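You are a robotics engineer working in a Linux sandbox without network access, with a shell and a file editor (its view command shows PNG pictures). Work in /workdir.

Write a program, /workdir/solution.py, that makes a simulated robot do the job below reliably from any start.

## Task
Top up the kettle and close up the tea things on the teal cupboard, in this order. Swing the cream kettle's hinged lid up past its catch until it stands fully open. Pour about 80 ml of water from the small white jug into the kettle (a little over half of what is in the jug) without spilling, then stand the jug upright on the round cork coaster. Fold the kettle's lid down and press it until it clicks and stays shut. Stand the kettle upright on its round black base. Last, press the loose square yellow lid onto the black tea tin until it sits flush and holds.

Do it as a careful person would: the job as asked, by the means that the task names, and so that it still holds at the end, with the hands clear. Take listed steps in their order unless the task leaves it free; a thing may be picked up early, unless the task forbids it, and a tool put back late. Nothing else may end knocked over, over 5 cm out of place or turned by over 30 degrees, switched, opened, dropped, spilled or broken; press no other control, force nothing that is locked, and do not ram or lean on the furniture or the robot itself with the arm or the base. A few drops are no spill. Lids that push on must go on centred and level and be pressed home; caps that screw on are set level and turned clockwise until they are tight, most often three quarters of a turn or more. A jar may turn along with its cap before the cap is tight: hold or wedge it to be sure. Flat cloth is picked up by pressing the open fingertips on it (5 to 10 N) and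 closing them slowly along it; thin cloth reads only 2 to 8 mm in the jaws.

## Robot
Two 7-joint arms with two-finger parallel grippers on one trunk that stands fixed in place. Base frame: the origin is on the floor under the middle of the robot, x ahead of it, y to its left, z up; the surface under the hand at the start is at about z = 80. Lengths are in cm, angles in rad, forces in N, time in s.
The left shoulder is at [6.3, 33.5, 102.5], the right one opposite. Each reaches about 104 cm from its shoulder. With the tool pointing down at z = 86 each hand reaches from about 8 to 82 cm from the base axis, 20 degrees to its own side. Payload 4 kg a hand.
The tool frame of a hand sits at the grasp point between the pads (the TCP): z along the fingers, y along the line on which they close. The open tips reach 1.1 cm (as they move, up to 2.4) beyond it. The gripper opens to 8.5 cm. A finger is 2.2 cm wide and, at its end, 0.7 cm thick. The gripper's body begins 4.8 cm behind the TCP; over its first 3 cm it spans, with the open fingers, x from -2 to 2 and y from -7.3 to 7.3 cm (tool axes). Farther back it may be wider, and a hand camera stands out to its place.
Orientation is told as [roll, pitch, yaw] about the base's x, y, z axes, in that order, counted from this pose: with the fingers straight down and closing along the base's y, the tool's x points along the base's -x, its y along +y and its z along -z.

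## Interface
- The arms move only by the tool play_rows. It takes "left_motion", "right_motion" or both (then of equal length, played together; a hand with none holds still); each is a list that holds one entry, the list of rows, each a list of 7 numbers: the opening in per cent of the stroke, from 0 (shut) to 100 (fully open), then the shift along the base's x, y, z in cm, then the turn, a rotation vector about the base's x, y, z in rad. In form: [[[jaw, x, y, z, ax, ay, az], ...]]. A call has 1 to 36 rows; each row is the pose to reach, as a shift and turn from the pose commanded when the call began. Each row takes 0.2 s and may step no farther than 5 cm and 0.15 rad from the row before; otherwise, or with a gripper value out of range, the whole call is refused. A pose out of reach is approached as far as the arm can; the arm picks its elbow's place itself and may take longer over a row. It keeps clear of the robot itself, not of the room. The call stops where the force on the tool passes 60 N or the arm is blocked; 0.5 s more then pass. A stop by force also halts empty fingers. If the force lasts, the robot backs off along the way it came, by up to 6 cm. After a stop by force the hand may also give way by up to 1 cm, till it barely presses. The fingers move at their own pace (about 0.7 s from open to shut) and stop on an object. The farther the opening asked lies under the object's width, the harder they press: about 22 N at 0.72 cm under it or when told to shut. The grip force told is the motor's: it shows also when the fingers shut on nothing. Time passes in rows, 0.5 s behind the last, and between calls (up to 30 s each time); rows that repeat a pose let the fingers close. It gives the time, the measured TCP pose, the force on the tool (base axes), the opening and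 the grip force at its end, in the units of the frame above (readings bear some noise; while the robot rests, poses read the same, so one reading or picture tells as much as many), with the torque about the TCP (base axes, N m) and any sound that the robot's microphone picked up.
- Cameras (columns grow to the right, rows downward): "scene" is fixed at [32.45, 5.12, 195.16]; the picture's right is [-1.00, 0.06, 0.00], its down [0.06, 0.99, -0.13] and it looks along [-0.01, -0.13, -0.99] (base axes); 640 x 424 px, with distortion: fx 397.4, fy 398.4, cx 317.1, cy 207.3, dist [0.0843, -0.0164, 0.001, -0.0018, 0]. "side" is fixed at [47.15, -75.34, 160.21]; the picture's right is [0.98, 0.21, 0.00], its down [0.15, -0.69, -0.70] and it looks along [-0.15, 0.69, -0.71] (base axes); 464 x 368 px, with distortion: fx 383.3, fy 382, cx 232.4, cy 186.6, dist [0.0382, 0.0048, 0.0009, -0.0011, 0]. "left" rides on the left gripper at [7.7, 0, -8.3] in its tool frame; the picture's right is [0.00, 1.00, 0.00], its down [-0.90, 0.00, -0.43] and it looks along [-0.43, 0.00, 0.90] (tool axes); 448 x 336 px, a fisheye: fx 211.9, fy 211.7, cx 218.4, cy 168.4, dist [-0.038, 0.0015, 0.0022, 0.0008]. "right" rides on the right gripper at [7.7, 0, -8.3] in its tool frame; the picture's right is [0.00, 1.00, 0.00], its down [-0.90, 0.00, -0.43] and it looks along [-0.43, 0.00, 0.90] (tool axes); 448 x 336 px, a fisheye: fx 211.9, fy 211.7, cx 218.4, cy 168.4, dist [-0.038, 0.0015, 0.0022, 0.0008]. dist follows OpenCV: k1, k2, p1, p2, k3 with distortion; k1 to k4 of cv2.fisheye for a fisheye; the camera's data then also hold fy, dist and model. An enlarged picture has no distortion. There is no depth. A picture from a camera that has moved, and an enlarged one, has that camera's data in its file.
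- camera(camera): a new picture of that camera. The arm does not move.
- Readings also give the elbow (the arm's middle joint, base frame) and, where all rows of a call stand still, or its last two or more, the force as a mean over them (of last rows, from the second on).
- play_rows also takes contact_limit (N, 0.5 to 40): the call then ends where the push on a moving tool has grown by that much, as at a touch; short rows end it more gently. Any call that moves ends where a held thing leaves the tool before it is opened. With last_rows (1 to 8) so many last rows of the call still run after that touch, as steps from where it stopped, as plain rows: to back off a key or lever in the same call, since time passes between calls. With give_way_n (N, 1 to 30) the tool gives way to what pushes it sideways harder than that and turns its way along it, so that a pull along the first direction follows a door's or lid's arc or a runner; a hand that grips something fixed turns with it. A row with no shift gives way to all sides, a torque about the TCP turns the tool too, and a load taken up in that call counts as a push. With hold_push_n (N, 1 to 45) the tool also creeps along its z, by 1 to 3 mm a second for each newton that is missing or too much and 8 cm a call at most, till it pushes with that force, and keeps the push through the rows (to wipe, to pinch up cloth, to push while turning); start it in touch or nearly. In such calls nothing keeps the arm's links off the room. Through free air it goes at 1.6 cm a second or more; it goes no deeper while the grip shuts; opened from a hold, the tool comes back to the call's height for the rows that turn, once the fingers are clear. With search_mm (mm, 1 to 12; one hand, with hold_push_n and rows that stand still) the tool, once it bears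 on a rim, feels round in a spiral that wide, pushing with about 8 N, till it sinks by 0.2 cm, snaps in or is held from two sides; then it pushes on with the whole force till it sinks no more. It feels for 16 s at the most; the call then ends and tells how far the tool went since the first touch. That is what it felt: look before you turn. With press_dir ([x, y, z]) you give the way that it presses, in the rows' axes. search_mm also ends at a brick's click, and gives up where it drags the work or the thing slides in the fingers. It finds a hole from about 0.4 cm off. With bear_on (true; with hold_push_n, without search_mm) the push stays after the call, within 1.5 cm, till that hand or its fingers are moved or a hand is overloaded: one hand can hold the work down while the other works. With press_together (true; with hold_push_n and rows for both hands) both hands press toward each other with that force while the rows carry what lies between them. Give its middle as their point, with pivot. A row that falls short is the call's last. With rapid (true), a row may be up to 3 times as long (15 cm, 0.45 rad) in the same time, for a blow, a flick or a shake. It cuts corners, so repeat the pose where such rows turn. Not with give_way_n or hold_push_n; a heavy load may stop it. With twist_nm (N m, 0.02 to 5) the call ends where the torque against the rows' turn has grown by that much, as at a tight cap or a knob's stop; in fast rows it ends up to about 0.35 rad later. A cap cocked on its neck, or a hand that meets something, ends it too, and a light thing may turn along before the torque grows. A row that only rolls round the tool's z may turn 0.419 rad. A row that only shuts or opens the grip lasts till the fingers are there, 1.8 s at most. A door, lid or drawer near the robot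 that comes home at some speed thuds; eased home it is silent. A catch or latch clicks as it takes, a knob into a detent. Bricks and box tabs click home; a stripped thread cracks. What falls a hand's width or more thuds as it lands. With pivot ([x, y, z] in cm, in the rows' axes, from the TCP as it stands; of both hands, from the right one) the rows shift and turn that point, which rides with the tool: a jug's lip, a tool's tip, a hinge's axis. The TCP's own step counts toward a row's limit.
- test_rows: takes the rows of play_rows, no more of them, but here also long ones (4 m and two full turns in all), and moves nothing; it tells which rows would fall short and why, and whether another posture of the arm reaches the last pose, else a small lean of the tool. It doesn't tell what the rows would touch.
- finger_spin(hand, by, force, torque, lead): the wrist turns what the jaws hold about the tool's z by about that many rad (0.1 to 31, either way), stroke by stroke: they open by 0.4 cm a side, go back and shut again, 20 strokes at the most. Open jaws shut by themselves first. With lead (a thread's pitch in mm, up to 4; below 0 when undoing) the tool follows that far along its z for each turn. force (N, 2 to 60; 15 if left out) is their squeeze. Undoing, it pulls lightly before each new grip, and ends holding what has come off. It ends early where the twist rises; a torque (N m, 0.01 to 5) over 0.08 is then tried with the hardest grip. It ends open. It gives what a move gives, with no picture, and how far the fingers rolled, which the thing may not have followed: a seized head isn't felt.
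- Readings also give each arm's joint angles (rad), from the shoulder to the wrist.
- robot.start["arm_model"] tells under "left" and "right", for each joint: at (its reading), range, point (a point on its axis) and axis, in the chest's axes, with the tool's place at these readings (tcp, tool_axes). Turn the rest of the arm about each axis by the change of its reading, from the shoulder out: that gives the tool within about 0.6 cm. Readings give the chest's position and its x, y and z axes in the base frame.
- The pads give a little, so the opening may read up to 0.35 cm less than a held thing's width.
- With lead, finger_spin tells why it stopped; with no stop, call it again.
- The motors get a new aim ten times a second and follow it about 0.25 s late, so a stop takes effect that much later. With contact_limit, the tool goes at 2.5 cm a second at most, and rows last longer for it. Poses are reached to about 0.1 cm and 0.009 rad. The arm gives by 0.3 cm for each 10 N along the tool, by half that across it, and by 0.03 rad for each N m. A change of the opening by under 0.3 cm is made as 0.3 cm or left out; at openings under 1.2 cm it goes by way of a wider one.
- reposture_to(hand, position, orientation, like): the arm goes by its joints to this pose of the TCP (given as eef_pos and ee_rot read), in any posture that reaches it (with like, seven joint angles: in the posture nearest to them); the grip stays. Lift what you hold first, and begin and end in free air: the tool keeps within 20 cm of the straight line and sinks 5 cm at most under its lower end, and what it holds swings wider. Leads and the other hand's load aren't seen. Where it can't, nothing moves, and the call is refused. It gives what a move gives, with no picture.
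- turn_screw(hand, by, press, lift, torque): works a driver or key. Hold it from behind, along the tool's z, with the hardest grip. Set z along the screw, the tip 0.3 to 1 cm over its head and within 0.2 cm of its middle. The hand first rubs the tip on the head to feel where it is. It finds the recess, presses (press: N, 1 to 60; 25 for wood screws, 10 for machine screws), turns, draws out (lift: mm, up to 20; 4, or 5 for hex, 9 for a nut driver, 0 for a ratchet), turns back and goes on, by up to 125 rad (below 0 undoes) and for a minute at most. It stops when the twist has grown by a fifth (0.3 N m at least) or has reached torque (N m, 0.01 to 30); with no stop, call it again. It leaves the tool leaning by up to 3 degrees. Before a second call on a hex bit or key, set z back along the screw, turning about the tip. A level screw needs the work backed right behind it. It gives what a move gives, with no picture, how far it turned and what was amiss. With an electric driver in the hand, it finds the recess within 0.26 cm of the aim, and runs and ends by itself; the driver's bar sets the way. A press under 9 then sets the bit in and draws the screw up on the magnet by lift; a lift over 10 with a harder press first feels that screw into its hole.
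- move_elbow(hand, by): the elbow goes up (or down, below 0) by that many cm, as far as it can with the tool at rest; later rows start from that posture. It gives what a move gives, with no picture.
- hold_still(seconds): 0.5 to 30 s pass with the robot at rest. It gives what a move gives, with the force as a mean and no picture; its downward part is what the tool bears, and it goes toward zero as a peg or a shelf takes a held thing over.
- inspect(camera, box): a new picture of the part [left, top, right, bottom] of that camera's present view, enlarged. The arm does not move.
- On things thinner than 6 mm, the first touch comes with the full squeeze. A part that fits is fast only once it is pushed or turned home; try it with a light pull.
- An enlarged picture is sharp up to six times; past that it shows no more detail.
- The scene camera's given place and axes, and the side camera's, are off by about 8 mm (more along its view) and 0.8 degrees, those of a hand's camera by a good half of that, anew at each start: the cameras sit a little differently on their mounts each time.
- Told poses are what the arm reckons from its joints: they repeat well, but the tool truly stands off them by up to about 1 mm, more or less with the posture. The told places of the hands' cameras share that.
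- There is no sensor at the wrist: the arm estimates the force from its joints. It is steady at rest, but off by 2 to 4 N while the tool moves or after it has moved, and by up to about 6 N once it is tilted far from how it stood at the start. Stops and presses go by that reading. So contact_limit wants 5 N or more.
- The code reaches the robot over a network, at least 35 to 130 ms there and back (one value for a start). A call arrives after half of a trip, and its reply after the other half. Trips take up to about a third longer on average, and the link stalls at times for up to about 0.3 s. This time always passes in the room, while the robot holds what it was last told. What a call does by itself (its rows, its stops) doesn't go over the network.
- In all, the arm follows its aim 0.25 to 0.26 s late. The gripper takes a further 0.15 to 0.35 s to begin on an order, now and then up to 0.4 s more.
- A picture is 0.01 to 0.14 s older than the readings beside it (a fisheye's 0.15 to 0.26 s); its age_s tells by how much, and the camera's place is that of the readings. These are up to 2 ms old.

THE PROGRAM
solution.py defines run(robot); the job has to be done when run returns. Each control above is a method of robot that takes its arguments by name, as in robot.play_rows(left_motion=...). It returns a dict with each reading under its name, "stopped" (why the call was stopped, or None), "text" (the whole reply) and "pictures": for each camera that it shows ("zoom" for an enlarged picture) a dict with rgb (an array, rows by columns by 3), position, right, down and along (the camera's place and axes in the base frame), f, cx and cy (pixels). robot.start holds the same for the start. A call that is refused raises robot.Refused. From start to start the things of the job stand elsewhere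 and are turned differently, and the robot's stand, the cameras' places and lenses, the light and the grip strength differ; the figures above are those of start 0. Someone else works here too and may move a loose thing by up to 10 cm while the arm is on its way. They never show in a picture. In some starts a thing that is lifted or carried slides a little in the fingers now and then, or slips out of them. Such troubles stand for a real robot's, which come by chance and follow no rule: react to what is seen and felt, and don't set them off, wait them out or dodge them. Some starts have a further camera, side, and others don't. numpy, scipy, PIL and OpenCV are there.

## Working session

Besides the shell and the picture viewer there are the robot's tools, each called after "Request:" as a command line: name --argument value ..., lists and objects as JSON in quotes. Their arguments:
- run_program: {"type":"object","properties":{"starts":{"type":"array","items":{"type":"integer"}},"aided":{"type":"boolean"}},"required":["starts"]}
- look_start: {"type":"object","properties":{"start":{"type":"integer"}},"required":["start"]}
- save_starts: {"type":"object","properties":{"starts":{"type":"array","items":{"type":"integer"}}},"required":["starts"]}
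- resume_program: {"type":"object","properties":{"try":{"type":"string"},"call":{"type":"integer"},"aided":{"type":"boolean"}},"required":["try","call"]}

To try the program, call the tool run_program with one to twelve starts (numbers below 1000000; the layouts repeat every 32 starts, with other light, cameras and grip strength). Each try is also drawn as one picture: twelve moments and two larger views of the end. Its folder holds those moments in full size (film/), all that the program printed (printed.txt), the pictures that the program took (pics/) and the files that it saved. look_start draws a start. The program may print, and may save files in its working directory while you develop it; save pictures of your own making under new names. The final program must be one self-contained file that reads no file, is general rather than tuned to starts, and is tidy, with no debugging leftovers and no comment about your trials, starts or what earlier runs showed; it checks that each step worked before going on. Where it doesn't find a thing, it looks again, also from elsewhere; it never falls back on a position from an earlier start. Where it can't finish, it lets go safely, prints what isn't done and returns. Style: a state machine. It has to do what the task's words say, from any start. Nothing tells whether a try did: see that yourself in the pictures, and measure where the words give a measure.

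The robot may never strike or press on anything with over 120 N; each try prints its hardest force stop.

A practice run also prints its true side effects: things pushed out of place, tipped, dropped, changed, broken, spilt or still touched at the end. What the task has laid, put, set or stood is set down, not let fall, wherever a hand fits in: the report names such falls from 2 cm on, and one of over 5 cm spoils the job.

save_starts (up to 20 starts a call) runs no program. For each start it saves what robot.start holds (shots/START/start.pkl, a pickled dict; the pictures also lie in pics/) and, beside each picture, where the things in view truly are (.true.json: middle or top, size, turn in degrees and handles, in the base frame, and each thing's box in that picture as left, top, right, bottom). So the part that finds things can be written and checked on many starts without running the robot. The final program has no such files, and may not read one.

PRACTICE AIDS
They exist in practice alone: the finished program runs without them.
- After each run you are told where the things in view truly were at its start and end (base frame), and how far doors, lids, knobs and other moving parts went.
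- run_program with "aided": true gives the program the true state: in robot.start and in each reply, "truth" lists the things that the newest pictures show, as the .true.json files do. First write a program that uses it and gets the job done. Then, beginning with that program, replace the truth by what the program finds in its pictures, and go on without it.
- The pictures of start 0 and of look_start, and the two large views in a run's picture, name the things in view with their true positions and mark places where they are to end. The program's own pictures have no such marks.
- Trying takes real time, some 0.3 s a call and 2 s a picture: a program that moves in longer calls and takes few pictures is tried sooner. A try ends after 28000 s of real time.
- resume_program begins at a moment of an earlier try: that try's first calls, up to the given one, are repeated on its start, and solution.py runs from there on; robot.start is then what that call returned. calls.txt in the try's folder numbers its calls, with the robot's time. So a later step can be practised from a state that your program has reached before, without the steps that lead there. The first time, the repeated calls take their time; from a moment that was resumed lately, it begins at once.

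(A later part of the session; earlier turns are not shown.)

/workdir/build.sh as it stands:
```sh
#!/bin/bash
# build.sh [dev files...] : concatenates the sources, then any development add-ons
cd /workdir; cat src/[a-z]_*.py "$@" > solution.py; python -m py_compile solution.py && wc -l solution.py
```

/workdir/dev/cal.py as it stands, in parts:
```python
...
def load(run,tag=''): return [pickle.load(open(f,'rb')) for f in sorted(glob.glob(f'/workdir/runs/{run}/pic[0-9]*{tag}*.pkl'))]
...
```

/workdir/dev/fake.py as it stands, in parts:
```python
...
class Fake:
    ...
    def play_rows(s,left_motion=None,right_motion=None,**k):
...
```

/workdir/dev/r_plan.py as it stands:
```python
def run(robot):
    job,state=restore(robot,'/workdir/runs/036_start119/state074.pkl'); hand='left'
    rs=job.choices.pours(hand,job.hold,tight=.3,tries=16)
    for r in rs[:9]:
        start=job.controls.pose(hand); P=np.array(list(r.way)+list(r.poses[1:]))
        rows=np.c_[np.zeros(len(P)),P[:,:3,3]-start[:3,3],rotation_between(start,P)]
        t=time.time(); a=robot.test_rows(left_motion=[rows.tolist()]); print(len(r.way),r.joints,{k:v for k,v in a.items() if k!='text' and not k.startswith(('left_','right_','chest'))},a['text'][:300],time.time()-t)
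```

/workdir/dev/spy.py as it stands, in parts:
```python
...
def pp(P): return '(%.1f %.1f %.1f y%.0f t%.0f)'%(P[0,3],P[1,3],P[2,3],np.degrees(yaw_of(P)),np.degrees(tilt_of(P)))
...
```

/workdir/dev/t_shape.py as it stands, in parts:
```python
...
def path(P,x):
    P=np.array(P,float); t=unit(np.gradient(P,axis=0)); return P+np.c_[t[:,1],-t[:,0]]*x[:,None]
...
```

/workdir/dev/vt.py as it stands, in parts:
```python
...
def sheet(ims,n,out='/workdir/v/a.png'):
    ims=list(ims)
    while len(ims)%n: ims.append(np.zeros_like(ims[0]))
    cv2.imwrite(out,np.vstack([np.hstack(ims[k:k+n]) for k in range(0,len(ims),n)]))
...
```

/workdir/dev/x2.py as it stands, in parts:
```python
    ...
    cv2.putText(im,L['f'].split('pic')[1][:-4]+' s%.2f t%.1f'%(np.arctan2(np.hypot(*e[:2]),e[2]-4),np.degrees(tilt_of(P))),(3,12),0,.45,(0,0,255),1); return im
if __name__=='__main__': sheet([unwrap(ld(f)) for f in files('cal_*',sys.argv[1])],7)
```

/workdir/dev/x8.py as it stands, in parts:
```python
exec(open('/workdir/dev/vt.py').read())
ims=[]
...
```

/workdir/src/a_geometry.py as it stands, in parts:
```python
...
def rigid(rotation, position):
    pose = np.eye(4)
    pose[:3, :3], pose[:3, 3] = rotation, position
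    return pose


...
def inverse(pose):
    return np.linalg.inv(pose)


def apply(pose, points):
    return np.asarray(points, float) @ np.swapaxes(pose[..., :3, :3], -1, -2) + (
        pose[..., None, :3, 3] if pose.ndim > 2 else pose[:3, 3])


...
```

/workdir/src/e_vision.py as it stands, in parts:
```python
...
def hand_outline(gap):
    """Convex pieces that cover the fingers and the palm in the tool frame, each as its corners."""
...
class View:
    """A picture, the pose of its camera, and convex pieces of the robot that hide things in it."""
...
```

```bash
cd /workdir; ls runs/041_start165/pics | wc -l; ls runs/041_start165/pics | tail -5; for d in runs/041_*; do ls -la --time-style=full-iso $d/film.png; done; cat src/g_choices.py
```

```text
180
374_zoom.png
378_zoom.json
378_zoom.png
379_zoom.json
379_zoom.png
-rw-r--r-- 1 agent agent 1412469 1970-01-01 00:00:00.000000000 +0000 runs/041_start160/film.png
-rw-r--r-- 1 agent agent 1461957 1970-01-01 00:00:00.000000000 +0000 runs/041_start161/film.png
-rw-r--r-- 1 agent agent 1378378 1970-01-01 00:00:00.000000000 +0000 runs/041_start162/film.png
-rw-r--r-- 1 agent agent 1462249 1970-01-01 00:00:00.000000000 +0000 runs/041_start164/film.png
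-rw-r--r-- 1 agent agent 1503951 1970-01-01 00:00:00.000000000 +0000 runs/041_start165/film.png
-rw-r--r-- 1 agent agent 1481335 1970-01-01 00:00:00.000000000 +0000 runs/041_start166/film.png
-rw-r--r-- 1 agent agent 1377702 1970-01-01 00:00:00.000000000 +0000 runs/041_start167/film.png
-rw-r--r-- 1 agent agent 1292602 1970-01-01 00:00:00.000000000 +0000 runs/041_start169/film.png
# ----------------------------------------------------------------------------- looking ahead

KNOB_OPENING, HANDLE_OPENING, JUG_WIDTH = 4.6, 5.0, 7.1
JUG_LIFT, LID_LIFT = 2.0, 3.0


def cheapest_first(routes):
    return sorted(routes, key=lambda route: route.cost)


def varied(routes, count):
    """The first of the routes that differ in their hand or hold."""
    firsts = {}
    for route in routes:
        firsts.setdefault((route.hand, id(route.detail[1])), route)
    return list(firsts.values())[:count]


class Choices:
    """Chooses hands, holds and places so that the steps that follow can be done too."""

    def __init__(self, world, planner):
        self.world, self.planner = world, planner

    @contextmanager
    def supposing(self, kettle_open=None, **poses):
        before = dict(self.world.poses), self.world.kettle_open
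        self.world.poses.update(poses)
        if kettle_open is not None:
            self.world.kettle_open = kettle_open
        try:
            yield
        finally:
            self.world.poses, self.world.kettle_open = before

    def either_hand(self, options, gap, **how):
        options = list(options)
        return cheapest_first(route for hand in SIDES for route in self.planner.routes(hand, options, gap, **how))

    def swings(self, opening, **how):
        with self.supposing(kettle_open=not opening):
            options = swing_options(self.world.poses["kettle"], opening)
            return self.either_hand(options, KNOB_OPENING, touch=["kettle"], **how)

    def pours(self, hand, hold, **how):
        options = pour_options(self.world.poses["kettle"], hold)
        return self.planner.routes(hand, options, JUG_WIDTH, Load("jug", inverse(hold)), **how)

    def takes(self, name, **how):
        pose = self.world.poses[name]
        if name == "kettle":
            return self.either_hand(kettle_take_options(pose), HANDLE_OPENING, touch=[name], **how)
        holds, lift = (JUG_TOP_HOLDS, JUG_LIFT) if name == "jug" else (LID_HOLDS, LID_LIFT)
        return self.either_hand(take_options([(pose, 0)], holds, lift), 8.5, touch=[name], **how)

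    def puts(self, name, hand, hold, stands, onto=(), hang=KETTLE_HANG, **how):
        if name == "kettle":
            options, gap = kettle_put_options(hold, hang, stands), HANDLE_OPENING
        else:
            options, gap = put_options(hold, stands, JUG_LIFT if name == "jug" else LID_LIFT), 8.5
        return self.planner.routes(hand, options, gap, Load(name, inverse(hold)), touch=onto, **how)

    def transfers(self, name, stands, onto=(), **how):
        """Pairs of routes that take a thing and put it on one of the stands, the cheapest first."""
        pairs = [(take, put) for take in varied(self.takes(name, keep=40, **how), 5 * self.planner.effort)
                 for put in self.puts(name, take.hand, take.detail[1], stands, onto, joints=take.joints, **how)]
        return sorted(pairs, key=lambda pair: pair[0].cost + pair[1].cost)

    def seats(self, name):
        """The ways in which a thing may stand on its seat. The kettle's handle and switch keep off the mains cord."""
        under, height = SEATS[name]
        pose = self.world.poses[under]
        yaws = yaw_of(pose) + circle(4 if name == "lid" else 24)
        stands = [standing(*pose[:2, 3], yaw, TABLE + height) for yaw in yaws]
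        if name != "kettle":
            return [(stand, 0.0) for stand in stands]
        cords = [np.arctan2(*apply(inverse(stand), self.world.poses["plug"][:3, 3])[1::-1]) for stand in stands]
        costs = np.interp(np.degrees(cords), (-180, -110, -60, 30, 70, 110, 180), (2, 2, 6, 6, 0, 0, 2))
        return list(zip(stands, costs))

    def own_room(self, name, poses):
        """The free distance round a thing at each of the poses on the table."""
        spheres = np.array(SPHERES[name])
        return self.world.room(apply(poses, spheres[:, :3]), spheres[:, 3], {name: np.True_}, np.True_).min(axis=1)

    def free_stands(self, name, spacing, count):
        """Places on the bare top where a thing could stand, costed by their distance from where it is."""
        here = self.world.poses[name]
        front = self.world.wall - CUPBOARD_DEPTH + (10 if name == "kettle" else 6)
        spots = [here[:2, 3], *product(np.arange(front, self.world.wall - 6, spacing), np.arange(-30, 31, spacing))]
        stands = np.array([standing(x, y, yaw) for (x, y), yaw in product(spots, circle(count))])
        return [(stand, apart(here, stand)[0] / 8 + max(0, 3 - room))
                for stand, room in zip(stands, self.own_room(name, stands)) if room > 1.5]

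    def pouring_take(self, **how):
        """A way to take the jug from the side, where it stands, from which it can be poured."""
        options = take_options([(self.world.poses["jug"], 0)], JUG_SIDE_HOLDS, JUG_LIFT)
        found = []
        with self.supposing(kettle_open=True):
            for take in self.either_hand(options, 8.5, touch=["jug"], **how):
                hold = take.detail[1]
                pours = self.pours(take.hand, hold, joints=take.joints, **how)
                if len(pours) > 1:
                    direct = self.puts("jug", take.hand, hold, self.seats("jug"), ["coaster"], joints=pours[0].joints)
                    found.append(take._replace(cost=take.cost + pours[0].cost + (direct[0].cost if direct else 4)))
        return min(found, key=lambda take: take.cost, default=None)

    def pouring_holds(self, **how):
        """The hands and holds with which the kettle could be filled with ease, the best first."""
        found = []
        with self.supposing(kettle_open=True):
            for hold, cost in JUG_SIDE_HOLDS:
                load = Load("jug", inverse(hold))
                options = [option for option in pour_options(self.world.poses["kettle"], hold, heights=(4.0, 5.5))
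                           if self.planner.hand_room(np.array(option.poses[:9]), JUG_WIDTH, load).min() > how["tight"]]
                for hand in SIDES:
                    routes = self.planner.routes(hand, options, JUG_WIDTH, ignore=["jug"], keep=8, tries=6, **how)
                    if routes and routes[0].cost < 5:
                        found.append((routes[0].cost + cost, hand, hold))
        return sorted(found, key=lambda entry: entry[0])

    def jug_move(self, **how):
        """Routes that move the jug to where it can be taken for pouring."""
        stands = self.free_stands("jug", 7.0, 12)
        tried, found = [], []
        for _, hand, hold in self.pouring_holds(**how):
            with self.supposing(kettle_open=True):
                options = take_options(stands, [(hold, 0)], JUG_LIFT)
                takes = self.planner.routes(hand, options, 8.5, ignore=["jug"], keep=60, tries=5, **how)
            for stand in [take.detail[0] for take in takes if id(take.detail[0]) not in tried][:3]:
                tried.append(id(stand))
                with self.supposing(jug=stand):
                    take = self.pouring_take(**how)
                pairs = take and self.transfers("jug", [(stand, 0)], tight=0.4)
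                if pairs:
                    found.append((take.cost + pairs[0][0].cost + pairs[0][1].cost, pairs[0]))
            if len(found) >= 3:
                break
        return min(found, key=lambda entry: entry[0], default=(0, None))[1]

    def slides(self, stands):
        """For each of the stands in turn that can be reached, a route that slides the kettle there by its handle."""
        here = self.world.poses["kettle"]
        options = take_options([(here, 0)], KETTLE_HOLDS, 0.1)
        grips = self.either_hand(options, HANDLE_OPENING, touch=["kettle"], tight=0.3)
        needed = min(1.2, self.own_room("kettle", here[None])[0] - 0.2)
        for stand in stands if grips else []:
            paths = [(sliding(here, stand, long_way, lead), 2 * long_way + 0.3 * abs(lead))
                     for long_way, lead in product((0, 1), (0, -1, 1))]
            paths = [(path, cost) for path, cost in paths if self.own_room("kettle", path).min() > needed]
            found = []
            for grip in varied(grips, 6):
                hold = grip.detail[1]
                options = [Option(list(shift(z=0.1) @ path @ hold), cost) for path, cost in paths]
                for slide in self.planner.routes(grip.hand, options, HANDLE_OPENING, Load("kettle", inverse(hold)),
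                                                 joints=grip.joints, tight=min(0.3, needed), tries=1):
                    poses = grip.poses[:2] + slide.poses
                    found.append(grip._replace(poses=poses, detail=stand, cost=grip.cost + slide.cost))
            if found:
                yield cheapest_first(found)[0]

    def kettle_slide(self, serves):
        """A route that slides the kettle to where it serves. Near places with the handle to the right come first."""
        def rank(entry):
            stand, cost = entry
            chance = self.planner.random.uniform(0, self.planner.effort)
            return cost + 1.5 * stand[1, 0] + max(0, stand[0, 3] - 50) / 4 + chance

        ranked = sorted(self.free_stands("kettle", 6.0, 8), key=rank)
        for route in islice(self.slides(stand for stand, _ in ranked), 8):
            with self.supposing(kettle=route.detail):
                if serves():
                    return route
```

```bash
cd /workdir; ls -la --time-style=full-iso runs/042_start169/state*.pkl | awk '{print substr($7,1,8), $9}' | sed 's/runs.*state//' | tr '\n' ' '; echo; cat dev/vt.py | head -50; ls runs/041_start165/pics | grep png | tr '\n' ' '; cat runs/041_start165/pics/378_zoom.json; python - <<'E'
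import pickle
d=pickle.load(open('runs/042_start169/pic046_study_jug.pkl','rb'))
print(d['truth']['milk jug'])
E
```

```text
00:27:24 000.pkl 00:29:19 021.pkl 00:32:30 036.pkl 00:33:09 042.pkl 00:34:54 057.pkl 00:36:10 072.pkl 00:37:54 079.pkl 00:39:17 091.pkl 00:40:41 098.pkl 00:41:42 105.pkl 00:48:11 113.pkl 00:49:51 123.pkl 00:50:54 135.pkl 00:51:59 142.pkl 00:52:51 149.pkl 00:54:50 157.pkl 00:55:43 165.pkl 00:56:17 172.pkl 00:57:14 183.pkl 00:58:53 204.pkl 00:59:07 210.pkl 01:00:48 237.pkl 01:01:32 246.pkl 
# offline vision test helpers
import sys,os,glob,pickle,time
import numpy as np, cv2
np.set_printoptions(precision=2,suppress=True,linewidth=200)
exec(''.join(open(f).read() for f in sorted(glob.glob('/workdir/src/[a-h]_*.py'))))
_a=open('/workdir/dev/spy.py').read(); exec(_a[_a.index('def pp('):_a.index('#END_TRUTH')])
_s=pickle.load(open(glob.glob('/workdir/shots/*/start.pkl')[0],'rb'))
ARMS={h:Arm(_s['arm_model'][h],np.array(_s['chest position'])) for h in SIDES}
def ld(f): L=pickle.load(open(f,'rb')); L['f']=f; return L
def draw(L,view,items,size=448):
    im=np.ascontiguousarray(L['pic']['rgb'][...,::-1]); k=size/max(im.shape[:2]); im=cv2.resize(im,None,fx=k,fy=k,interpolation=cv2.INTER_CUBIC if k>1 else cv2.INTER_AREA)
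    for pts,col in items:
        for u in (view.project(pts)+.5)*k-.5:
            if abs(u).max()<5000: cv2.circle(im,tuple(int(v) for v in np.round(u*8)),6,col,-1,cv2.LINE_AA,3)
    im=cv2.copyMakeBorder(im,0,size-im.shape[0],0,size-im.shape[1],0); cv2.putText(im,L['f'][-40:].replace('start','s').replace('pic','')[:-4].split('runs/')[-1],(3,12),0,.4,(0,0,255),1); return im
def sheet(ims,n,out='/workdir/v/a.png'):
    ims=list(ims)
    while len(ims)%n: ims.append(np.zeros_like(ims[0]))
    cv2.imwrite(out,np.vstack([np.hstack(ims[k:k+n]) for k in range(0,len(ims),n)]))
MOUNTS=pickle.load(open('/workdir/v/mounts.pkl','rb')) if os.path.exists('/workdir/v/mounts.pkl') else {}
def mount_of(L):
    if L.get('mount') is not None: return L['mount']
    d=os.path.dirname(L['f']); k=(os.path.basename(d),L['cam'])
    if k not in MOUNTS:
        l=[x for x in map(ld,sorted(glob.glob(d+'/pic*finger.pkl'))) if x['cam']==L['cam']]; tool=l[0]['tools'][L['cam']]
        MOUNTS[k]=fit_mount([View(x['pic'],tool@CAMERA_MOUNT) for x in l],tool,CAMERA_MOUNT)
    return MOUNTS[k]
def view_of(L):
    h=L['cam']; pl=Planner(World(),ARMS); pl.joints=L['joints']; tool=L['tools'][h]
    return View(L['pic'],tool@mount_of(L),robot_pieces(pl,h,tool,L['gap'][h]))
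def others_of(L,name):
    out=[]
    for n in('kettle','jug','coaster','base','lid','tin'):
        P=true_pose(L['truth'],n)
        if n!=name and P is not None: out+=pieces_of(SHAPES['open kettle' if n=='kettle' and L['open'] else n],P)
    return out
def files(pat,runs='02[013]_*'):
    fs=sorted(glob.glob(f'/workdir/runs/{runs}/pic*_{pat}.pkl'))
    return [f for f in fs if not('023_start74' in f and int(f.split('pic')[-1][:3])>24)]
class Dummy:
    class Refused(Exception): pass
def job_at(path):
    S=pickle.load(open('/workdir/runs/'+path,'rb')); R=Dummy(); R.start={**_s,**S['readings']}; job=Job(R)
    vars(job).update(S['job']); vars(job.world).update(S['world']); job.eyes.mounts,job.eyes.lenses=S['mounts'],S['lenses']; job.controls.openings,job.controls.heard=S['openings'],S['heard']
    for h in SIDES: job.planner.joints[h]=np.array(R.start[h+'_joint angles'])
    return job
000_left.png 000_right.png 000_scene.png 000_side.png 006_zoom.png 007_zoom.png 014_zoom.png 015_zoom.png 017_left.png 021_left.png 023_right.png 027_right.png 030_zoom.png 032_zoom.png 039_zoom.png 050_zoom.png 052_zoom.png 059_zoom.png 065_zoom.png 070_zoom.png 076_zoom.png 079_zoom.png 086_zoom.png 095_zoom.png 098_zoom.png 105_zoom.png 111_zoom.png 114_zoom.png 115_zoom.png 122_zoom.png 126_zoom.png 127_zoom.png 135_zoom.png 136_zoom.png 143_zoom.png 154_zoom.png 156_zoom.png 162_zoom.png 167_zoom.png 168_zoom.png 172_zoom.png 173_zoom.png 181_zoom.png 182_zoom.png 187_zoom.png 192_zoom.png 196_zoom.png 201_zoom.png 205_zoom.png 206_zoom.png 209_zoom.png 213_zoom.png 217_zoom.png 221_zoom.png 226_zoom.png 230_zoom.png 234_zoom.png 238_zoom.png 242_zoom.png 247_zoom.png 251_zoom.png 255_zoom.png 259_zoom.png 263_zoom.png 268_zoom.png 272_zoom.png 276_zoom.png 280_zoom.png 284_zoom.png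 289_zoom.png 293_zoom.png 297_zoom.png 301_zoom.png 305_zoom.png 310_zoom.png 324_left.png 327_left.png 329_right.png 332_right.png 335_zoom.png 339_zoom.png 343_zoom.png 348_zoom.png 353_zoom.png 354_zoom.png 357_zoom.png 361_zoom.png 374_zoom.png 378_zoom.png 379_zoom.png {"position": [40.31, 42.01, 127.27], "right": [-0.0036, -1.0, -0.0016], "down": [-0.9942, 0.0038, -0.1073], "along": [0.1073, 0.0011, -0.9942], "f": 1365.6, "cx": -461.2, "cy": -67.3, "age_s": 0.16}{'name': 'milk jug', 'centre': [38.5, 20.0, 85.6], 'size': [11.5, 7.5, 10.0], 'yaw': -33.0, 'tilt': 0, 'foot_top_z': [80.6, 90.6], 'handles': [[43.0, 17.1, 86.9]]}
```

```bash
cd /workdir; cat src/b_planner.py
```

```text
# ----------------------------------------------------------------------------- shapes

# What stands in the way, as upright cylinders in the thing's frame: x, y, radius, bottom, top.
KETTLE_BODY = [(0, 0, 7.9, 0, 6), (0, 0, 7.4, 6, 12), (0, 0, 6.8, 12, 17), (0, 0, 6.2, 17, 19.9),
               (-6.4, 0, 1.8, 15.5, 19.8), (7.3, 0, 1.3, 16.8, 20.3), (9.7, 0, 1.4, 16.5, 19.4),
               (12.1, 0, 1.6, 4, 19), (9.5, 0, 1.6, 3, 6), (4.5, -8.9, 1.8, 0, 3.2)]
SHUT_LID = [(0, 0, 4.0, 19.9, 21.1), (-1.35, 0, 1.3, 21, 22.8)]
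OPEN_LID = [(5.3, y, 1.3, 19.9, 30.3) for y in (-4.6, -2.3, 0, 2.3, 4.6)] + [(7.0, 0, 1.3, 26.2, 28.8)]
CYLINDERS = {
    "jug": [(0, 0, 3.8, 0, 6), (0, 0, 3.2, 6, 10), (-3.0, 0, 1.0, 8.5, 10), (4.6, 0, 1.0, 2.5, 9.4),
            (6.6, 0, 1.0, 3.5, 9)],
    "tin": [(x, y, 2.6, 0, 11.4) for x in (-1.6, 1.6) for y in (-1.6, 1.6)],
    "lid": [(0, 0, 5.3, 0, 1.9)],
    "coaster": [(0, 0, 5.0, 0, 0.6)],
    "base": [(0, 0, 9.0, 0, 2.3)],
    "plug": [(0, 0, 3.2, -5, 3)],
}

# What is carried, as spheres in the thing's frame: x, y, z, radius.
SPHERES = {
    "jug": [(0, 0, 3.8, 3.8), (0, 0, 6.7, 3.2), (-3.2, 0, 9.4, 0.8), (6.0, 0, 7.6, 1.6), (6.0, 0, 4.8, 1.4)]
    + [(r * np.cos(a), r * np.sin(a), z, 0.8) for a in circle(6) for r, z in ((2.3, 9.3), (2.0, 0.8))],
    "lid": [(x, y, 0.9, 0.9) for x in (-2.9, 0, 2.9) for y in (-2.9, 0, 2.9)],
    "kettle": [(0, 0, 7.5, 7.4), (0, 0, 14.5, 6.7), (-6.6, 0, 18.4, 1.6), (11.9, 0, 17, 1.8), (12.1, 0, 12, 1.6),
               (11.5, 0, 6, 1.8), (4.6, -9.1, 2.2, 1.4)]
    + [(r * np.cos(a), r * np.sin(a), z, 1.8) for a in circle(10) for r, z in ((6.0, 1.8), (4.4, 18.5))],
}
FINGER_SPHERES = 4

# What each thing is to stand on in the end, and how high above the top that is.
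SEATS = {"jug": ("coaster", 0.6), "kettle": ("base", 1.7), "lid": ("tin", 10.1)}


def hand_spheres(gap):
    """The hand as spheres in the tool frame, the fingers first."""
    tip, knuckle = 2.4 - 1.3 * (gap / 8.5) ** 2, 6.0 + 1.3 * gap / 8.5
    paired = [(0, gap / 2 + 0.3, tip - 1.1, 1.1), (0, gap / 2 + 0.9, tip - 3.6, 1.4),
              (0, knuckle - 1.9, -5.2, 1.7), (0, knuckle - 1.9, -8.4, 1.9), (0, 1.8, -6.9, 2.1),
              (-3.9, 1.2, -9.5, 1.6), (-3.9, 1.2, -11.0, 1.6), (6.3, 3.0, -15.1, 1.9)]
    middle = [(8.0, 0, -9.8, 2.0), (5.3, 0, -11.8, 2.2), (6.3, 0, -15.1, 1.9), (0, 0, -11.8, 3.8), (0, 0, -15.2, 3.9),
              (0, 0, -19.0, 4.2), (0, 0, -23.0, 4.8), (0, 0, -27.0, 5.0), (0, 0, -31.0, 5.6)]
    return np.array([(x, side * y, z, r) for x, y, z, r in paired for side in (-1, 1)] + middle)


class World:
    """Where the things stand, and how much room they leave."""

    ROBOT = [(6, 33, 6.5, 0, 108), (6, -33, 6.5, 0, 108), (-3, 0, 6, 0, 200)]

    def __init__(self):
        self.poses = {}
        self.wall = 62.0
        self.kettle_open = False
        self.clutter = []

    def cylinders(self, name):
        if name == "kettle":
            return KETTLE_BODY + (OPEN_LID if self.kettle_open else SHUT_LID)
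        return self.clutter if name == "clutter" else CYLINDERS[name]

    def bears(self, name):
        """Whether the thing that belongs on this one stands on it."""
        return any(under == name and top in self.poses and self.poses[top][2, 3] > TABLE + 0.3
                   for top, (under, _) in SEATS.items())

    def room(self, centres, radii, exempt=None, on_table=False):
        """The free distance round each sphere. exempt maps a thing to the spheres that may touch it."""
        room = np.minimum(self.wall - centres[..., 0], centres[..., 2] - TABLE + 9 * on_table)
        for x, y, radius, _, top in self.ROBOT:
            side = np.hypot(centres[..., 0] - x, centres[..., 1] - y) - radius
            room = np.minimum(room, np.maximum(side, centres[..., 2] - top))
        for name, pose in self.poses.items():
            parts = np.array(self.cylinders(name))
            middles = apply(pose, parts[:, :3] * (1, 1, 0))
            extent = (np.hypot(parts[:, 0], parts[:, 1]) + parts[:, 2]).max()
            near = centres[..., 2] - radii < pose[2, 3] + parts[:, 4].max() + 5
            near &= np.hypot(centres[..., 0] - pose[0, 3], centres[..., 1] - pose[1, 3]) - radii < extent + 5
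            if exempt and name in exempt:
                near &= ~exempt[name]
            offsets = centres[near][:, None] - middles
            side = np.hypot(offsets[..., 0], offsets[..., 1]) - parts[:, 2]
            ends = np.maximum(offsets[..., 2] - parts[:, 4], parts[:, 3] - offsets[..., 2])
            distance = np.where((side > 0) & (ends > 0), np.hypot(side, ends), np.maximum(side, ends))
            room[near] = np.minimum(room[near], distance.min(axis=1))
        return room - radii

    def hidden(self, eye, points, but):
        """The share of the points that things other than one hide from an eye."""
        sights = points[:, None] + np.linspace(0.15, 0.85, 8)[:, None] * (eye - points)[:, None]
        return (self.room(sights, 0.0, {name: np.True_ for name in but}).min(axis=1) < 0).mean()


# ----------------------------------------------------------------------------- planning

class Arm:
    """One arm's kinematics, for many postures at once."""

    def __init__(self, model, chest):
        self.rest = np.array(model["at"])
        self.limits = np.array(model["range"])
        self.points = np.array(model["point"]) + chest
        self.axes = unit(np.array(model["axis"]))
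        self.tool = rigid(np.array(model["tool_axes"]).T, np.array(model["tcp"]) + chest)
        self.shoulder = self.points[1]
        self.twists = np.zeros((7, 4, 4))
        self.twists[:, :3, :3] = np.cross(np.eye(3), self.axes[:, None])
        self.twists[:, :3, 3] = np.cross(self.points, self.axes)

    def chain(self, joints):
        """The tool's pose, and a point on each joint with its axis."""
        change = (joints - self.rest)[..., None, None]
        links = np.eye(4) + np.sin(change) * self.twists + (1 - np.cos(change)) * (self.twists @ self.twists)
        for index in range(1, 7):
            links[:, index] = links[:, index - 1] @ links[:, index]
        points = np.einsum("njab,jb->nja", links[..., :3, :3], self.points) + links[..., :3, 3]
        return links[:, 6] @ self.tool, points, np.einsum("njab,jb->nja", links[..., :3, :3], self.axes)

    def follow(self, start, paths):
        """The postures along tool paths of equal length, with the least joint motion as the robot does it."""
        joints, postures, places = np.tile(start, (len(paths), 1)), [], []
        for goal in np.swapaxes(paths, 0, 1):
            for _ in range(2):
                tool, points, axes = self.chain(joints)
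                twist = 0.5 * np.cross(tool[:, :3, :3], goal[:, :3, :3], axis=1).sum(axis=2)
                error = np.concatenate([(goal[:, :3, 3] - tool[:, :3, 3]) / 100, twist], axis=1)
                jacobian = np.concatenate([np.cross(axes, tool[:, None, :3, 3] - points) / 100, axes], axis=2)
                square = np.swapaxes(jacobian, 1, 2) @ jacobian + 1e-5 * np.eye(6)
                joints = joints + np.clip((jacobian @ np.linalg.solve(square, error[..., None]))[..., 0], -0.6, 0.6)
            postures.append(joints)
            places.append(points[:, (1, 3, 5)])
        return np.stack(postures, axis=1), np.stack(places, axis=1)

    @staticmethod
    def link_centres(places):
        """Points along the upper arm and the forearm, from the places of shoulder, elbow and wrist."""
        weights = [(0.6, 0.4, 0), (0.3, 0.7, 0), (0, 1, 0), (0, 0.75, 0.25), (0, 0.5, 0.5), (0, 0.25, 0.75)]
        return np.einsum("kj,...ja->...ka", np.array(weights), places)


Load = namedtuple("Load", "name in_tool")
Option = namedtuple("Option", "poses cost detail", defaults=(0.0, None))
Route = namedtuple("Route", "hand way poses detail joints cost")


class Planner:
    """Picks, from ways of doing a step, those that the arm can reach and follow without touching anything."""

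    def __init__(self, world, arms):
        self.world, self.arms = world, arms
        self.joints = {hand: arm.rest for hand, arm in arms.items()}
        self.random = np.random.default_rng(0)
        self.effort = 1

    def search(self, routes, efforts=(1, 2, 3)):
        """The best result of a search for routes, which is repeated with more options and less room to spare."""
        found = None
        for self.effort in efforts:
            found = routes()
            if found:
                break
        self.effort = 1
        return found[0] if found and isinstance(found, list) else found

    def insist(self, routes, what):
        found = self.search(routes)
        if not found:
            raise NoWay(f"found no way to {what}")
        return found

    def body(self, hand):
        """Spheres that cover an arm as it stands."""
        tool, points, _ = self.arms[hand].chain(self.joints[hand][None])
        spheres = hand_spheres(8.5)
        links = Arm.link_centres(points[0, (1, 3, 5), :])
        return np.vstack([apply(tool[0], spheres[:, :3]), links]), np.r_[spheres[:, 3], np.full(len(links), 6.0)]

    def hand_room(self, poses, gap, load=None, touch=(), ignore=(), seated=False):
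        """The free distance round the hand and its load at each pose. Fingers and load may meet things in touch."""
        spheres = hand_spheres(gap)
        count = len(spheres)
        if load:
            carried = np.array(SPHERES[load.name])
            spheres = np.vstack([spheres, np.c_[apply(load.in_tool, carried[:, :3]), carried[:, 3]]])
        index = np.arange(len(spheres))
        working = (index < FINGER_SPHERES) | (index >= count)
        exempt = {name: working for name in touch}
        exempt.update({name: index >= 0 for name in list(ignore) + ([load.name] if load else [])})
        return self.world.room(apply(poses, spheres[:, :3]), spheres[:, 3], exempt, working & seated).min(axis=-1)

    def detour(self, hand, start, goal, style, level):
        """Poses to pass between start and goal. With level, the tool turns only about the vertical."""
        if style == 0:
            return [goal]
        draw = self.random.uniform
        low = max(start[2, 3], goal[2, 3])
        height = draw(low, max(low + 3, 118.0 if style > 3 else 108.0))
        middle = turn(*rotation_between(start, goal) / 2) @ start
        middle[:3, 3] = *(start[:2, 3] + goal[:2, 3]) / 2, height
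        if style > 2:
            middle[:2, 3] = np.minimum(middle[:2, 3] + draw((-14, -12), (4, 12)), (self.world.wall - 14, 60))
        if style % 2 == 0 and level:
            middle[:3, :3] = turn(z=draw(-np.pi, np.pi))[:3, :3] @ middle[:3, :3]
        elif style % 2 == 0:
            home = unit(self.arms[hand].shoulder[:2] - middle[:2, 3])
            middle = tool_at(middle[:3, 3], draw(-np.pi, np.pi), draw(0, 0.6) * home + draw(-0.35, 0.35, 2))
        rise, fall = ([shift(z=draw(0.5, 1.0) * (height - end[2, 3])) @ end] if end[2, 3] < height - 4 else []
                      for end in (start, goal))
        return rise + [middle] + fall + [goal]

    def routes(self, hand, options, gap, load=None, touch=(), ignore=(), joints=None, tight=0.5, keep=20, tries=10):
        """The options that can be done, cheapest first, each with the way from the present posture to its start."""
        arm = self.arms[hand]
        joints = self.joints[hand] if joints is None else joints
        start = arm.chain(joints[None])[0][0]
        ranked = []
        for option in options:
            poses = np.array(option.poses)
            reach = np.linalg.norm(poses[:, :3, 3] - 31 * poses[:, :3, 2] - arm.shoulder, axis=1)
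            if reach.min() > 26.5 and reach.max() < 72.5:
                steps = steps_along(np.concatenate([poses[:1], poses]), 2.0, 0.1)
                room = self.hand_room(steps, gap, load, touch, ignore, seated=True).min()
                if room > tight - 0.15 * (self.effort - 1):
                    strain = max(0, reach.max() - 66) / 6 + max(0, 32 - reach.min()) / 6
                    ranked.append((option.cost + strain + max(0, 2.5 - room), option, steps))
        ranked.sort(key=lambda entry: entry[0])

        candidates = []
        for cost, option, steps in ranked[:keep * self.effort]:
            ends = self.hand_room(np.array([start, option.poses[0]]), gap, load, ignore=ignore)
            needed = min(1.8, ends.min() - 0.15)
            for style in range(tries + (tries > 1) * 3 * (self.effort - 1)):
                way = self.detour(hand, start, option.poses[0], style, level=load is not None)
                travel = steps_along([start] + way, 3.0, 0.12)
                room = self.hand_room(travel, gap, load, ignore=ignore)
                if room.min() > needed:
                    toll = 0.05 * np.maximum(0, 3.5 - room).sum() + 0.015 * len(travel)
                    candidates.append((cost + toll, option, way, np.concatenate([travel, steps])))
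        if not candidates:
            return []

        length = max(len(path) for *_, path in candidates)
        paths = np.array([path[np.minimum(np.arange(length), len(path) - 1)] for *_, path in candidates])
        postures, places = arm.follow(joints, paths)
        slack = np.minimum(postures - arm.limits[:, 0], arm.limits[:, 1] - postures)
        first_slack = np.minimum(joints - arm.limits[:, 0], arm.limits[:, 1] - joints)
        slack = np.where(slack > first_slack - 0.02, np.maximum(slack, 0.15), slack).min(axis=(1, 2))
        jumps = np.abs(np.diff(postures, axis=1, prepend=np.tile(joints, (len(paths), 1, 1)))).max(axis=2)
        links = Arm.link_centres(places)
        link_room = self.world.room(links[:, :, 1:], 5.5, {name: np.True_ for name in ignore}).min(axis=(1, 2))
        centres, radii = self.body(OTHER[hand])
        own = np.concatenate([links, apply(paths, [(0, 0, -z) for z in (2, 10, 20, 31)])], axis=2)[:, ::2]
        squares = (own ** 2).sum(axis=-1)[..., None] + (centres ** 2).sum(axis=-1) - 2 * own @ centres.T
        arm_room = (np.sqrt(np.maximum(squares, 0)) - radii - 8).min(axis=(1, 2, 3))

        best = {}
        for index, (cost, option, way, _) in enumerate(candidates):
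            if slack[index] > 0.1 and jumps[index].max() < 0.45 and link_room[index] > 1 and arm_room[index] > 0:
                cost += (0.08 * jumps[index].sum() + 4 * max(0, 0.4 - slack[index])
                         + 5 * max(0, jumps[index].max() - 0.22) + 0.5 * max(0, abs(postures[index, -1, 2]) - 0.6))
                if id(option) not in best or cost < best[id(option)].cost:
                    best[id(option)] = Route(hand, way, option.poses, option.detail, postures[index, -1], cost)
        return sorted(best.values(), key=lambda route: route.cost)
```

```bash
cd /workdir; cat > dev/lidrep.py <<'E'
exec(open('/workdir/dev/vt.py').read())
import json
from PIL import Image
def replay(run,ref,hand,tin,first,last):
    L=[x for x in map(ld,sorted(glob.glob(f'runs/{ref}/pic*finger.pkl'))) if x['cam']==hand][0]
    cam=lambda p: rigid(np.array([p['right'],p['down'],p['along']]).T,p['position'])
    told=inverse(L['tools'][hand])@cam(L['pic'])
    S=pickle.load(open(sorted(glob.glob(f'runs/{ref}/state*.pkl'))[-1],'rb')); mount=S['mounts'][hand]
    hold=None; ims=[]
    for f in sorted(glob.glob(f'runs/{run}/pics/*_zoom.json')):
        n=int(os.path.basename(f)[:3])
        if not first<=n<=last: continue
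        p=json.load(open(f)); p['rgb']=np.array(Image.open(f[:-4]+'png').convert('RGB'))
        tool=cam(p)@inverse(told); tool[:3,:3]=Rotation.from_matrix(tool[:3,:3]).as_matrix()
        v=View(p,tool@mount,[apply(tool,c) for c in hand_outline(8.16)])
        if hold is None: print(n,pp(tool),'tool')
        yield n,tool,v,p
if __name__=='__main__':
    for n,tool,v,p in replay('041_start165','042_start165','left',None,182,215): pass
E
python dev/lidrep.py; grep -n "LID_HOLDS" -A4 src/c_options.py | head -30
```

```text
182 (26.0 -49.4 117.0 y90 t29) tool
187 (41.0 32.8 93.1 y-45 t0) tool
192 (56.3 15.0 101.7 y-45 t0) tool
196 (47.8 27.0 90.6 y0 t12) tool
201 (45.9 27.0 84.8 y0 t11) tool
205 (61.3 9.3 95.4 y-108 t11) tool
206 (61.3 9.3 95.4 y-108 t11) tool
209 (61.3 8.7 94.5 y-109 t12) tool
213 (61.3 9.0 94.0 y-108 t12) tool
56:LID_HOLDS = [(turn(z=side) @ tool_at((0, 0, 1.45 + 1.1 * abs(lean)), 0, (lean, 0)), 3 * abs(lean))
57-             for side in circle(4) for lean in (0, -0.2, 0.2, -0.4, 0.4)]
58-
59-
60-def pouring_jug(mouth, tilt, height):
```

```bash
cd /workdir; cat > /tmp/t.py <<'E'
__name__='x'
exec(open('/workdir/dev/lidrep.py').read())
import io,contextlib
ims=[]
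for n,tool,v,p in replay('041_start165','042_start165','left',None,196,362):
    if n in(196,201,205,206,209,213,217,221,226,305,348,357): ims.append(cv2.putText(cv2.resize(np.ascontiguousarray(p['rgb'][...,::-1]),(320,300)),str(n),(5,20),0,.6,(0,0,255),2))
sheet(ims,4)
E
python /tmp/t.py | tr '\n' ';' | sed 's/ tool//g'
```

```text
196 (47.8 27.0 90.6 y0 t12);201 (45.9 27.0 84.8 y0 t11);205 (61.3 9.3 95.4 y-108 t11);206 (61.3 9.3 95.4 y-108 t11);209 (61.3 8.7 94.5 y-109 t12);213 (61.3 9.0 94.0 y-108 t12);217 (61.3 9.0 94.4 y-108 t13);221 (61.4 9.1 94.3 y-108 t13);226 (61.3 9.0 94.5 y-108 t12);230 (61.3 8.8 94.4 y-108 t13);234 (61.4 8.9 94.3 y-109 t13);238 (61.3 8.7 94.4 y-108 t12);242 (61.4 8.8 94.3 y-109 t13);247 (61.3 9.1 93.5 y-108 t12);251 (61.3 8.8 94.1 y-108 t12);255 (61.4 8.9 94.4 y-109 t13);259 (61.4 8.8 94.4 y-108 t13);263 (61.2 8.9 93.4 y-108 t12);268 (61.2 9.3 93.7 y-109 t10);272 (61.2 8.9 94.3 y-108 t10);276 (61.3 9.1 94.2 y-109 t10);280 (61.3 8.7 94.3 y-108 t10);284 (61.4 8.9 94.3 y-109 t11);289 (61.3 8.7 94.4 y-109 t10);293 (61.4 8.8 94.4 y-108 t11);297 (61.2 8.8 93.5 y-108 t10);301 (61.2 9.4 93.9 y-109 t9);305 (61.3 8.9 94.3 y-108 t10);310 (61.4 9.0 94.4 y-108 t10);335 (41.1 32.8 93.2 y-45 t0);339 (56.0 15.1 101.7 y-45 t0);343 (47.9 26.9 90.6 y-0 t11);348 (46.1 27.1 84.8 y-0 t11);353 (61.6 9.1 94.9 y162 t12);354 (61.6 9.1 94.9 y162 t12);357 (61.5 9.2 92.1 y162 t13);361 (60.4 9.5 97.6 y161 t12);
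```

View /workdir/v/a.png

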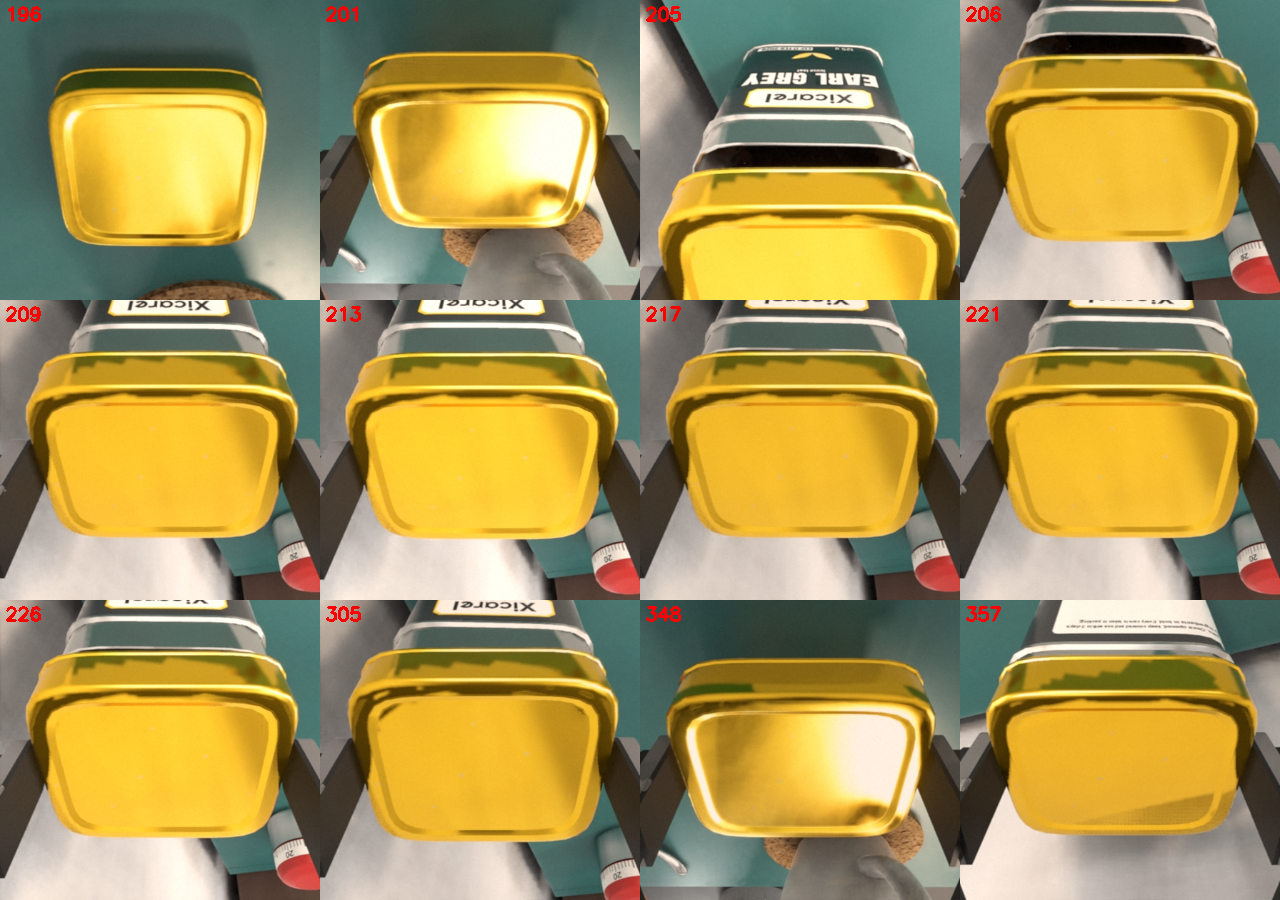

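```bash
cd /workdir; cat src/d_controls.py; cat dev/go.sh; cat > solution.py <<'E'
import numpy as np
def run(robot):
    r=robot.start
    def show(t,r): print(t,np.round(r['left_eef_pos'],2),np.round(r['left_wrist_force'],1),np.round(r['left_moment'],2),(r.get('stopped') or '')[:40])
    show('start',r); print(r['left_joint angles'],r['left_elbow'])
    def go(dz,n,**k):
        r=robot.play_rows(left_motion=[[[0,0,0,dz*min(i+1,n)/n,0,0,0] for i in range(n+k.pop('rest',0))]],**k); show('dz %.1f %s'%(dz,k),r); return r
    z0=r['left_eef_pos'][2]
    for dz in (1,-.3,-.3,-.3,-.3,.3,.3,.3,.3): go(dz,3)
    for lim in (6,6,8,10):
        r=go(-.5,2,rest=2); r=go(-1,10,contact_limit=lim); print(r['text'][:300].split('\n')[0]); go(z0+1-r['left_eef_pos'][2],4)
E
```

```text
# ----------------------------------------------------------------------------- moving

# The length and the angle of one row.
BRISK, STEADY, GENTLE = (4.5, 0.12), (2.6, 0.09), (1.2, 0.06)
CREEP, TRICKLE, FEEL = (0.4, 0.03), (0.5, 0.015), (0.12, 0.01)
HOME_POSTURE = [-0.52, -0.32, 0.0, 1.89, -0.29, 1.1, 0.6]


class Slipped(Trouble):
    """A held thing left the fingers."""


class Controls:
    """The robot's controls, in terms of tool poses."""

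    def __init__(self, robot, planner):
        self.robot, self.planner = robot, planner
        self.readings = dict(robot.start)
        self.openings = {hand: 8.5 for hand in SIDES}
        self.heard = Counter()

    def call(self, control, **arguments):
        try:
            reply = getattr(self.robot, control)(**arguments)
        except self.robot.Refused as refusal:
            raise Trouble(f"{control} was refused: {refusal}")
        self.readings.update(reply)
        self.heard.update(re.findall(r"click|snap", " ".join(re.findall(r"heard:.*", reply["text"]))))
        for hand in SIDES:
            self.planner.joints[hand] = np.array(self.readings[f"{hand}_joint angles"])
        return reply

    def pose(self, hand):
        rotation = Rotation.from_euler("xyz", self.readings[f"{hand}_ee_rot"]).as_matrix()
        return rigid(rotation @ FINGERS_DOWN, self.readings[f"{hand}_eef_pos"])

    def gap(self, hand):
        return self.readings[f"{hand}_finger_gap"]

    def force(self, hand):
        return np.array(self.readings[f"{hand}_wrist_force"])

    def motion(self, hand, steps):
        """The argument that has one row for each pose."""
        start, steps = self.pose(hand), np.asarray(steps)
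        rows = np.c_[np.full(len(steps), self.openings[hand] / 0.085), steps[:, :3, 3] - start[:3, 3],
                     rotation_between(start, steps)]
        return {f"{hand}_motion": [rows.clip(max=100).tolist()]}

    def can_follow(self, route):
        """Whether the robot's own test finds a route in reach."""
        try:
            reply = self.robot.test_rows(**self.motion(route.hand, [*route.way, *route.poses[1:]]))
        except self.robot.Refused:
            return False
        return "would fall short" not in reply["text"]

    def play(self, hand, steps, **limits):
        """Play one row for each pose, and tell why the call was stopped, if it was."""
        reply = self.call("play_rows", **self.motion(hand, steps), **limits)
        if "left the tool" in reply["text"]:
            raise Slipped("the thing slipped out of the fingers")
        return reply["stopped"]

    def move(self, hand, poses, pace, rest=0, slack=1.5, **limits):
        """Go through the poses and rest for some rows. With limits, tell whether they ended the move."""
        steps = steps_along([self.pose(hand)] + list(poses), pace[0] / 2, pace[1] / 2)
        while len(steps):
            start = self.pose(hand)
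            fits = apart(start, steps[:2 * (33 - rest)])[1] < 2.0
            count = len(fits) if fits.all() else fits.argmin()
            rows = steps_along([start] + list(steps[:count]), *pace, eased=True)
            steps = steps[count:]
            stopped = self.play(hand, np.concatenate([rows] + [rows[-1:]] * rest)[:36], **limits)
            if stopped and limits:
                return True
            distance, angle = apart(self.pose(hand), rows[-1])
            if stopped or distance > slack or angle > slack / 15:
                raise Trouble(f"the {hand} hand did not get where it should ({stopped or 'it fell short'})")
        return False

    def travel(self, hand, options, pace=BRISK):
        """Take the empty hand to the best of the options."""
        gap = max(self.gap(hand), self.openings[hand])
        options = list(options)
        route = self.planner.insist(lambda: self.planner.routes(hand, options, gap, tries=16), f"move the {hand} hand")
        self.move(hand, route.way, pace, rest=2)

    def park(self, hand):
        """Take the hand out of the way, to where its camera has an overview, and the arm to its home posture."""
        options = list(overview_options(hand, 42))
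        home, here = options[0].poses[0], self.pose(hand)
        if apart(here, home)[0] > 1:
            aside = [Option([rigid(turn(z=angle)[:3, :3] @ here[:3, :3], home[:3, 3])], 8) for angle in circle(6)]
            self.travel(hand, options + aside)
        if np.abs(self.planner.joints[hand] - HOME_POSTURE).max() > 0.15:
            angles = Rotation.from_matrix(home[:3, :3] @ FINGERS_DOWN).as_euler("xyz").tolist()
            self.call("reposture_to", hand=hand, position=home[:3, 3].tolist(), orientation=angles, like=HOME_POSTURE)
        self.openings[hand] = 8.5
        self.wait(hand, 3)

    def wait(self, hand, rows, **limits):
        return self.play(hand, [self.pose(hand)] * rows, **limits)

    def grip(self, hand, opening):
        """Drive the fingers to an opening and give the one they reach."""
        self.openings[hand] = opening
        self.wait(hand, 5)
        return self.gap(hand)


#!/bin/bash
# go.sh RUN CALL [stop states...] : build a resume test
cd /workdir; r=$1; c=$(printf %03d $2); shift; shift
echo "STATE='/workdir/runs/$r/state$c.pkl'; STOP='$*'.split()" > dev/r_plan.py; ./build.sh dev/spy.py dev/r_plan.py dev/r_go.py
```

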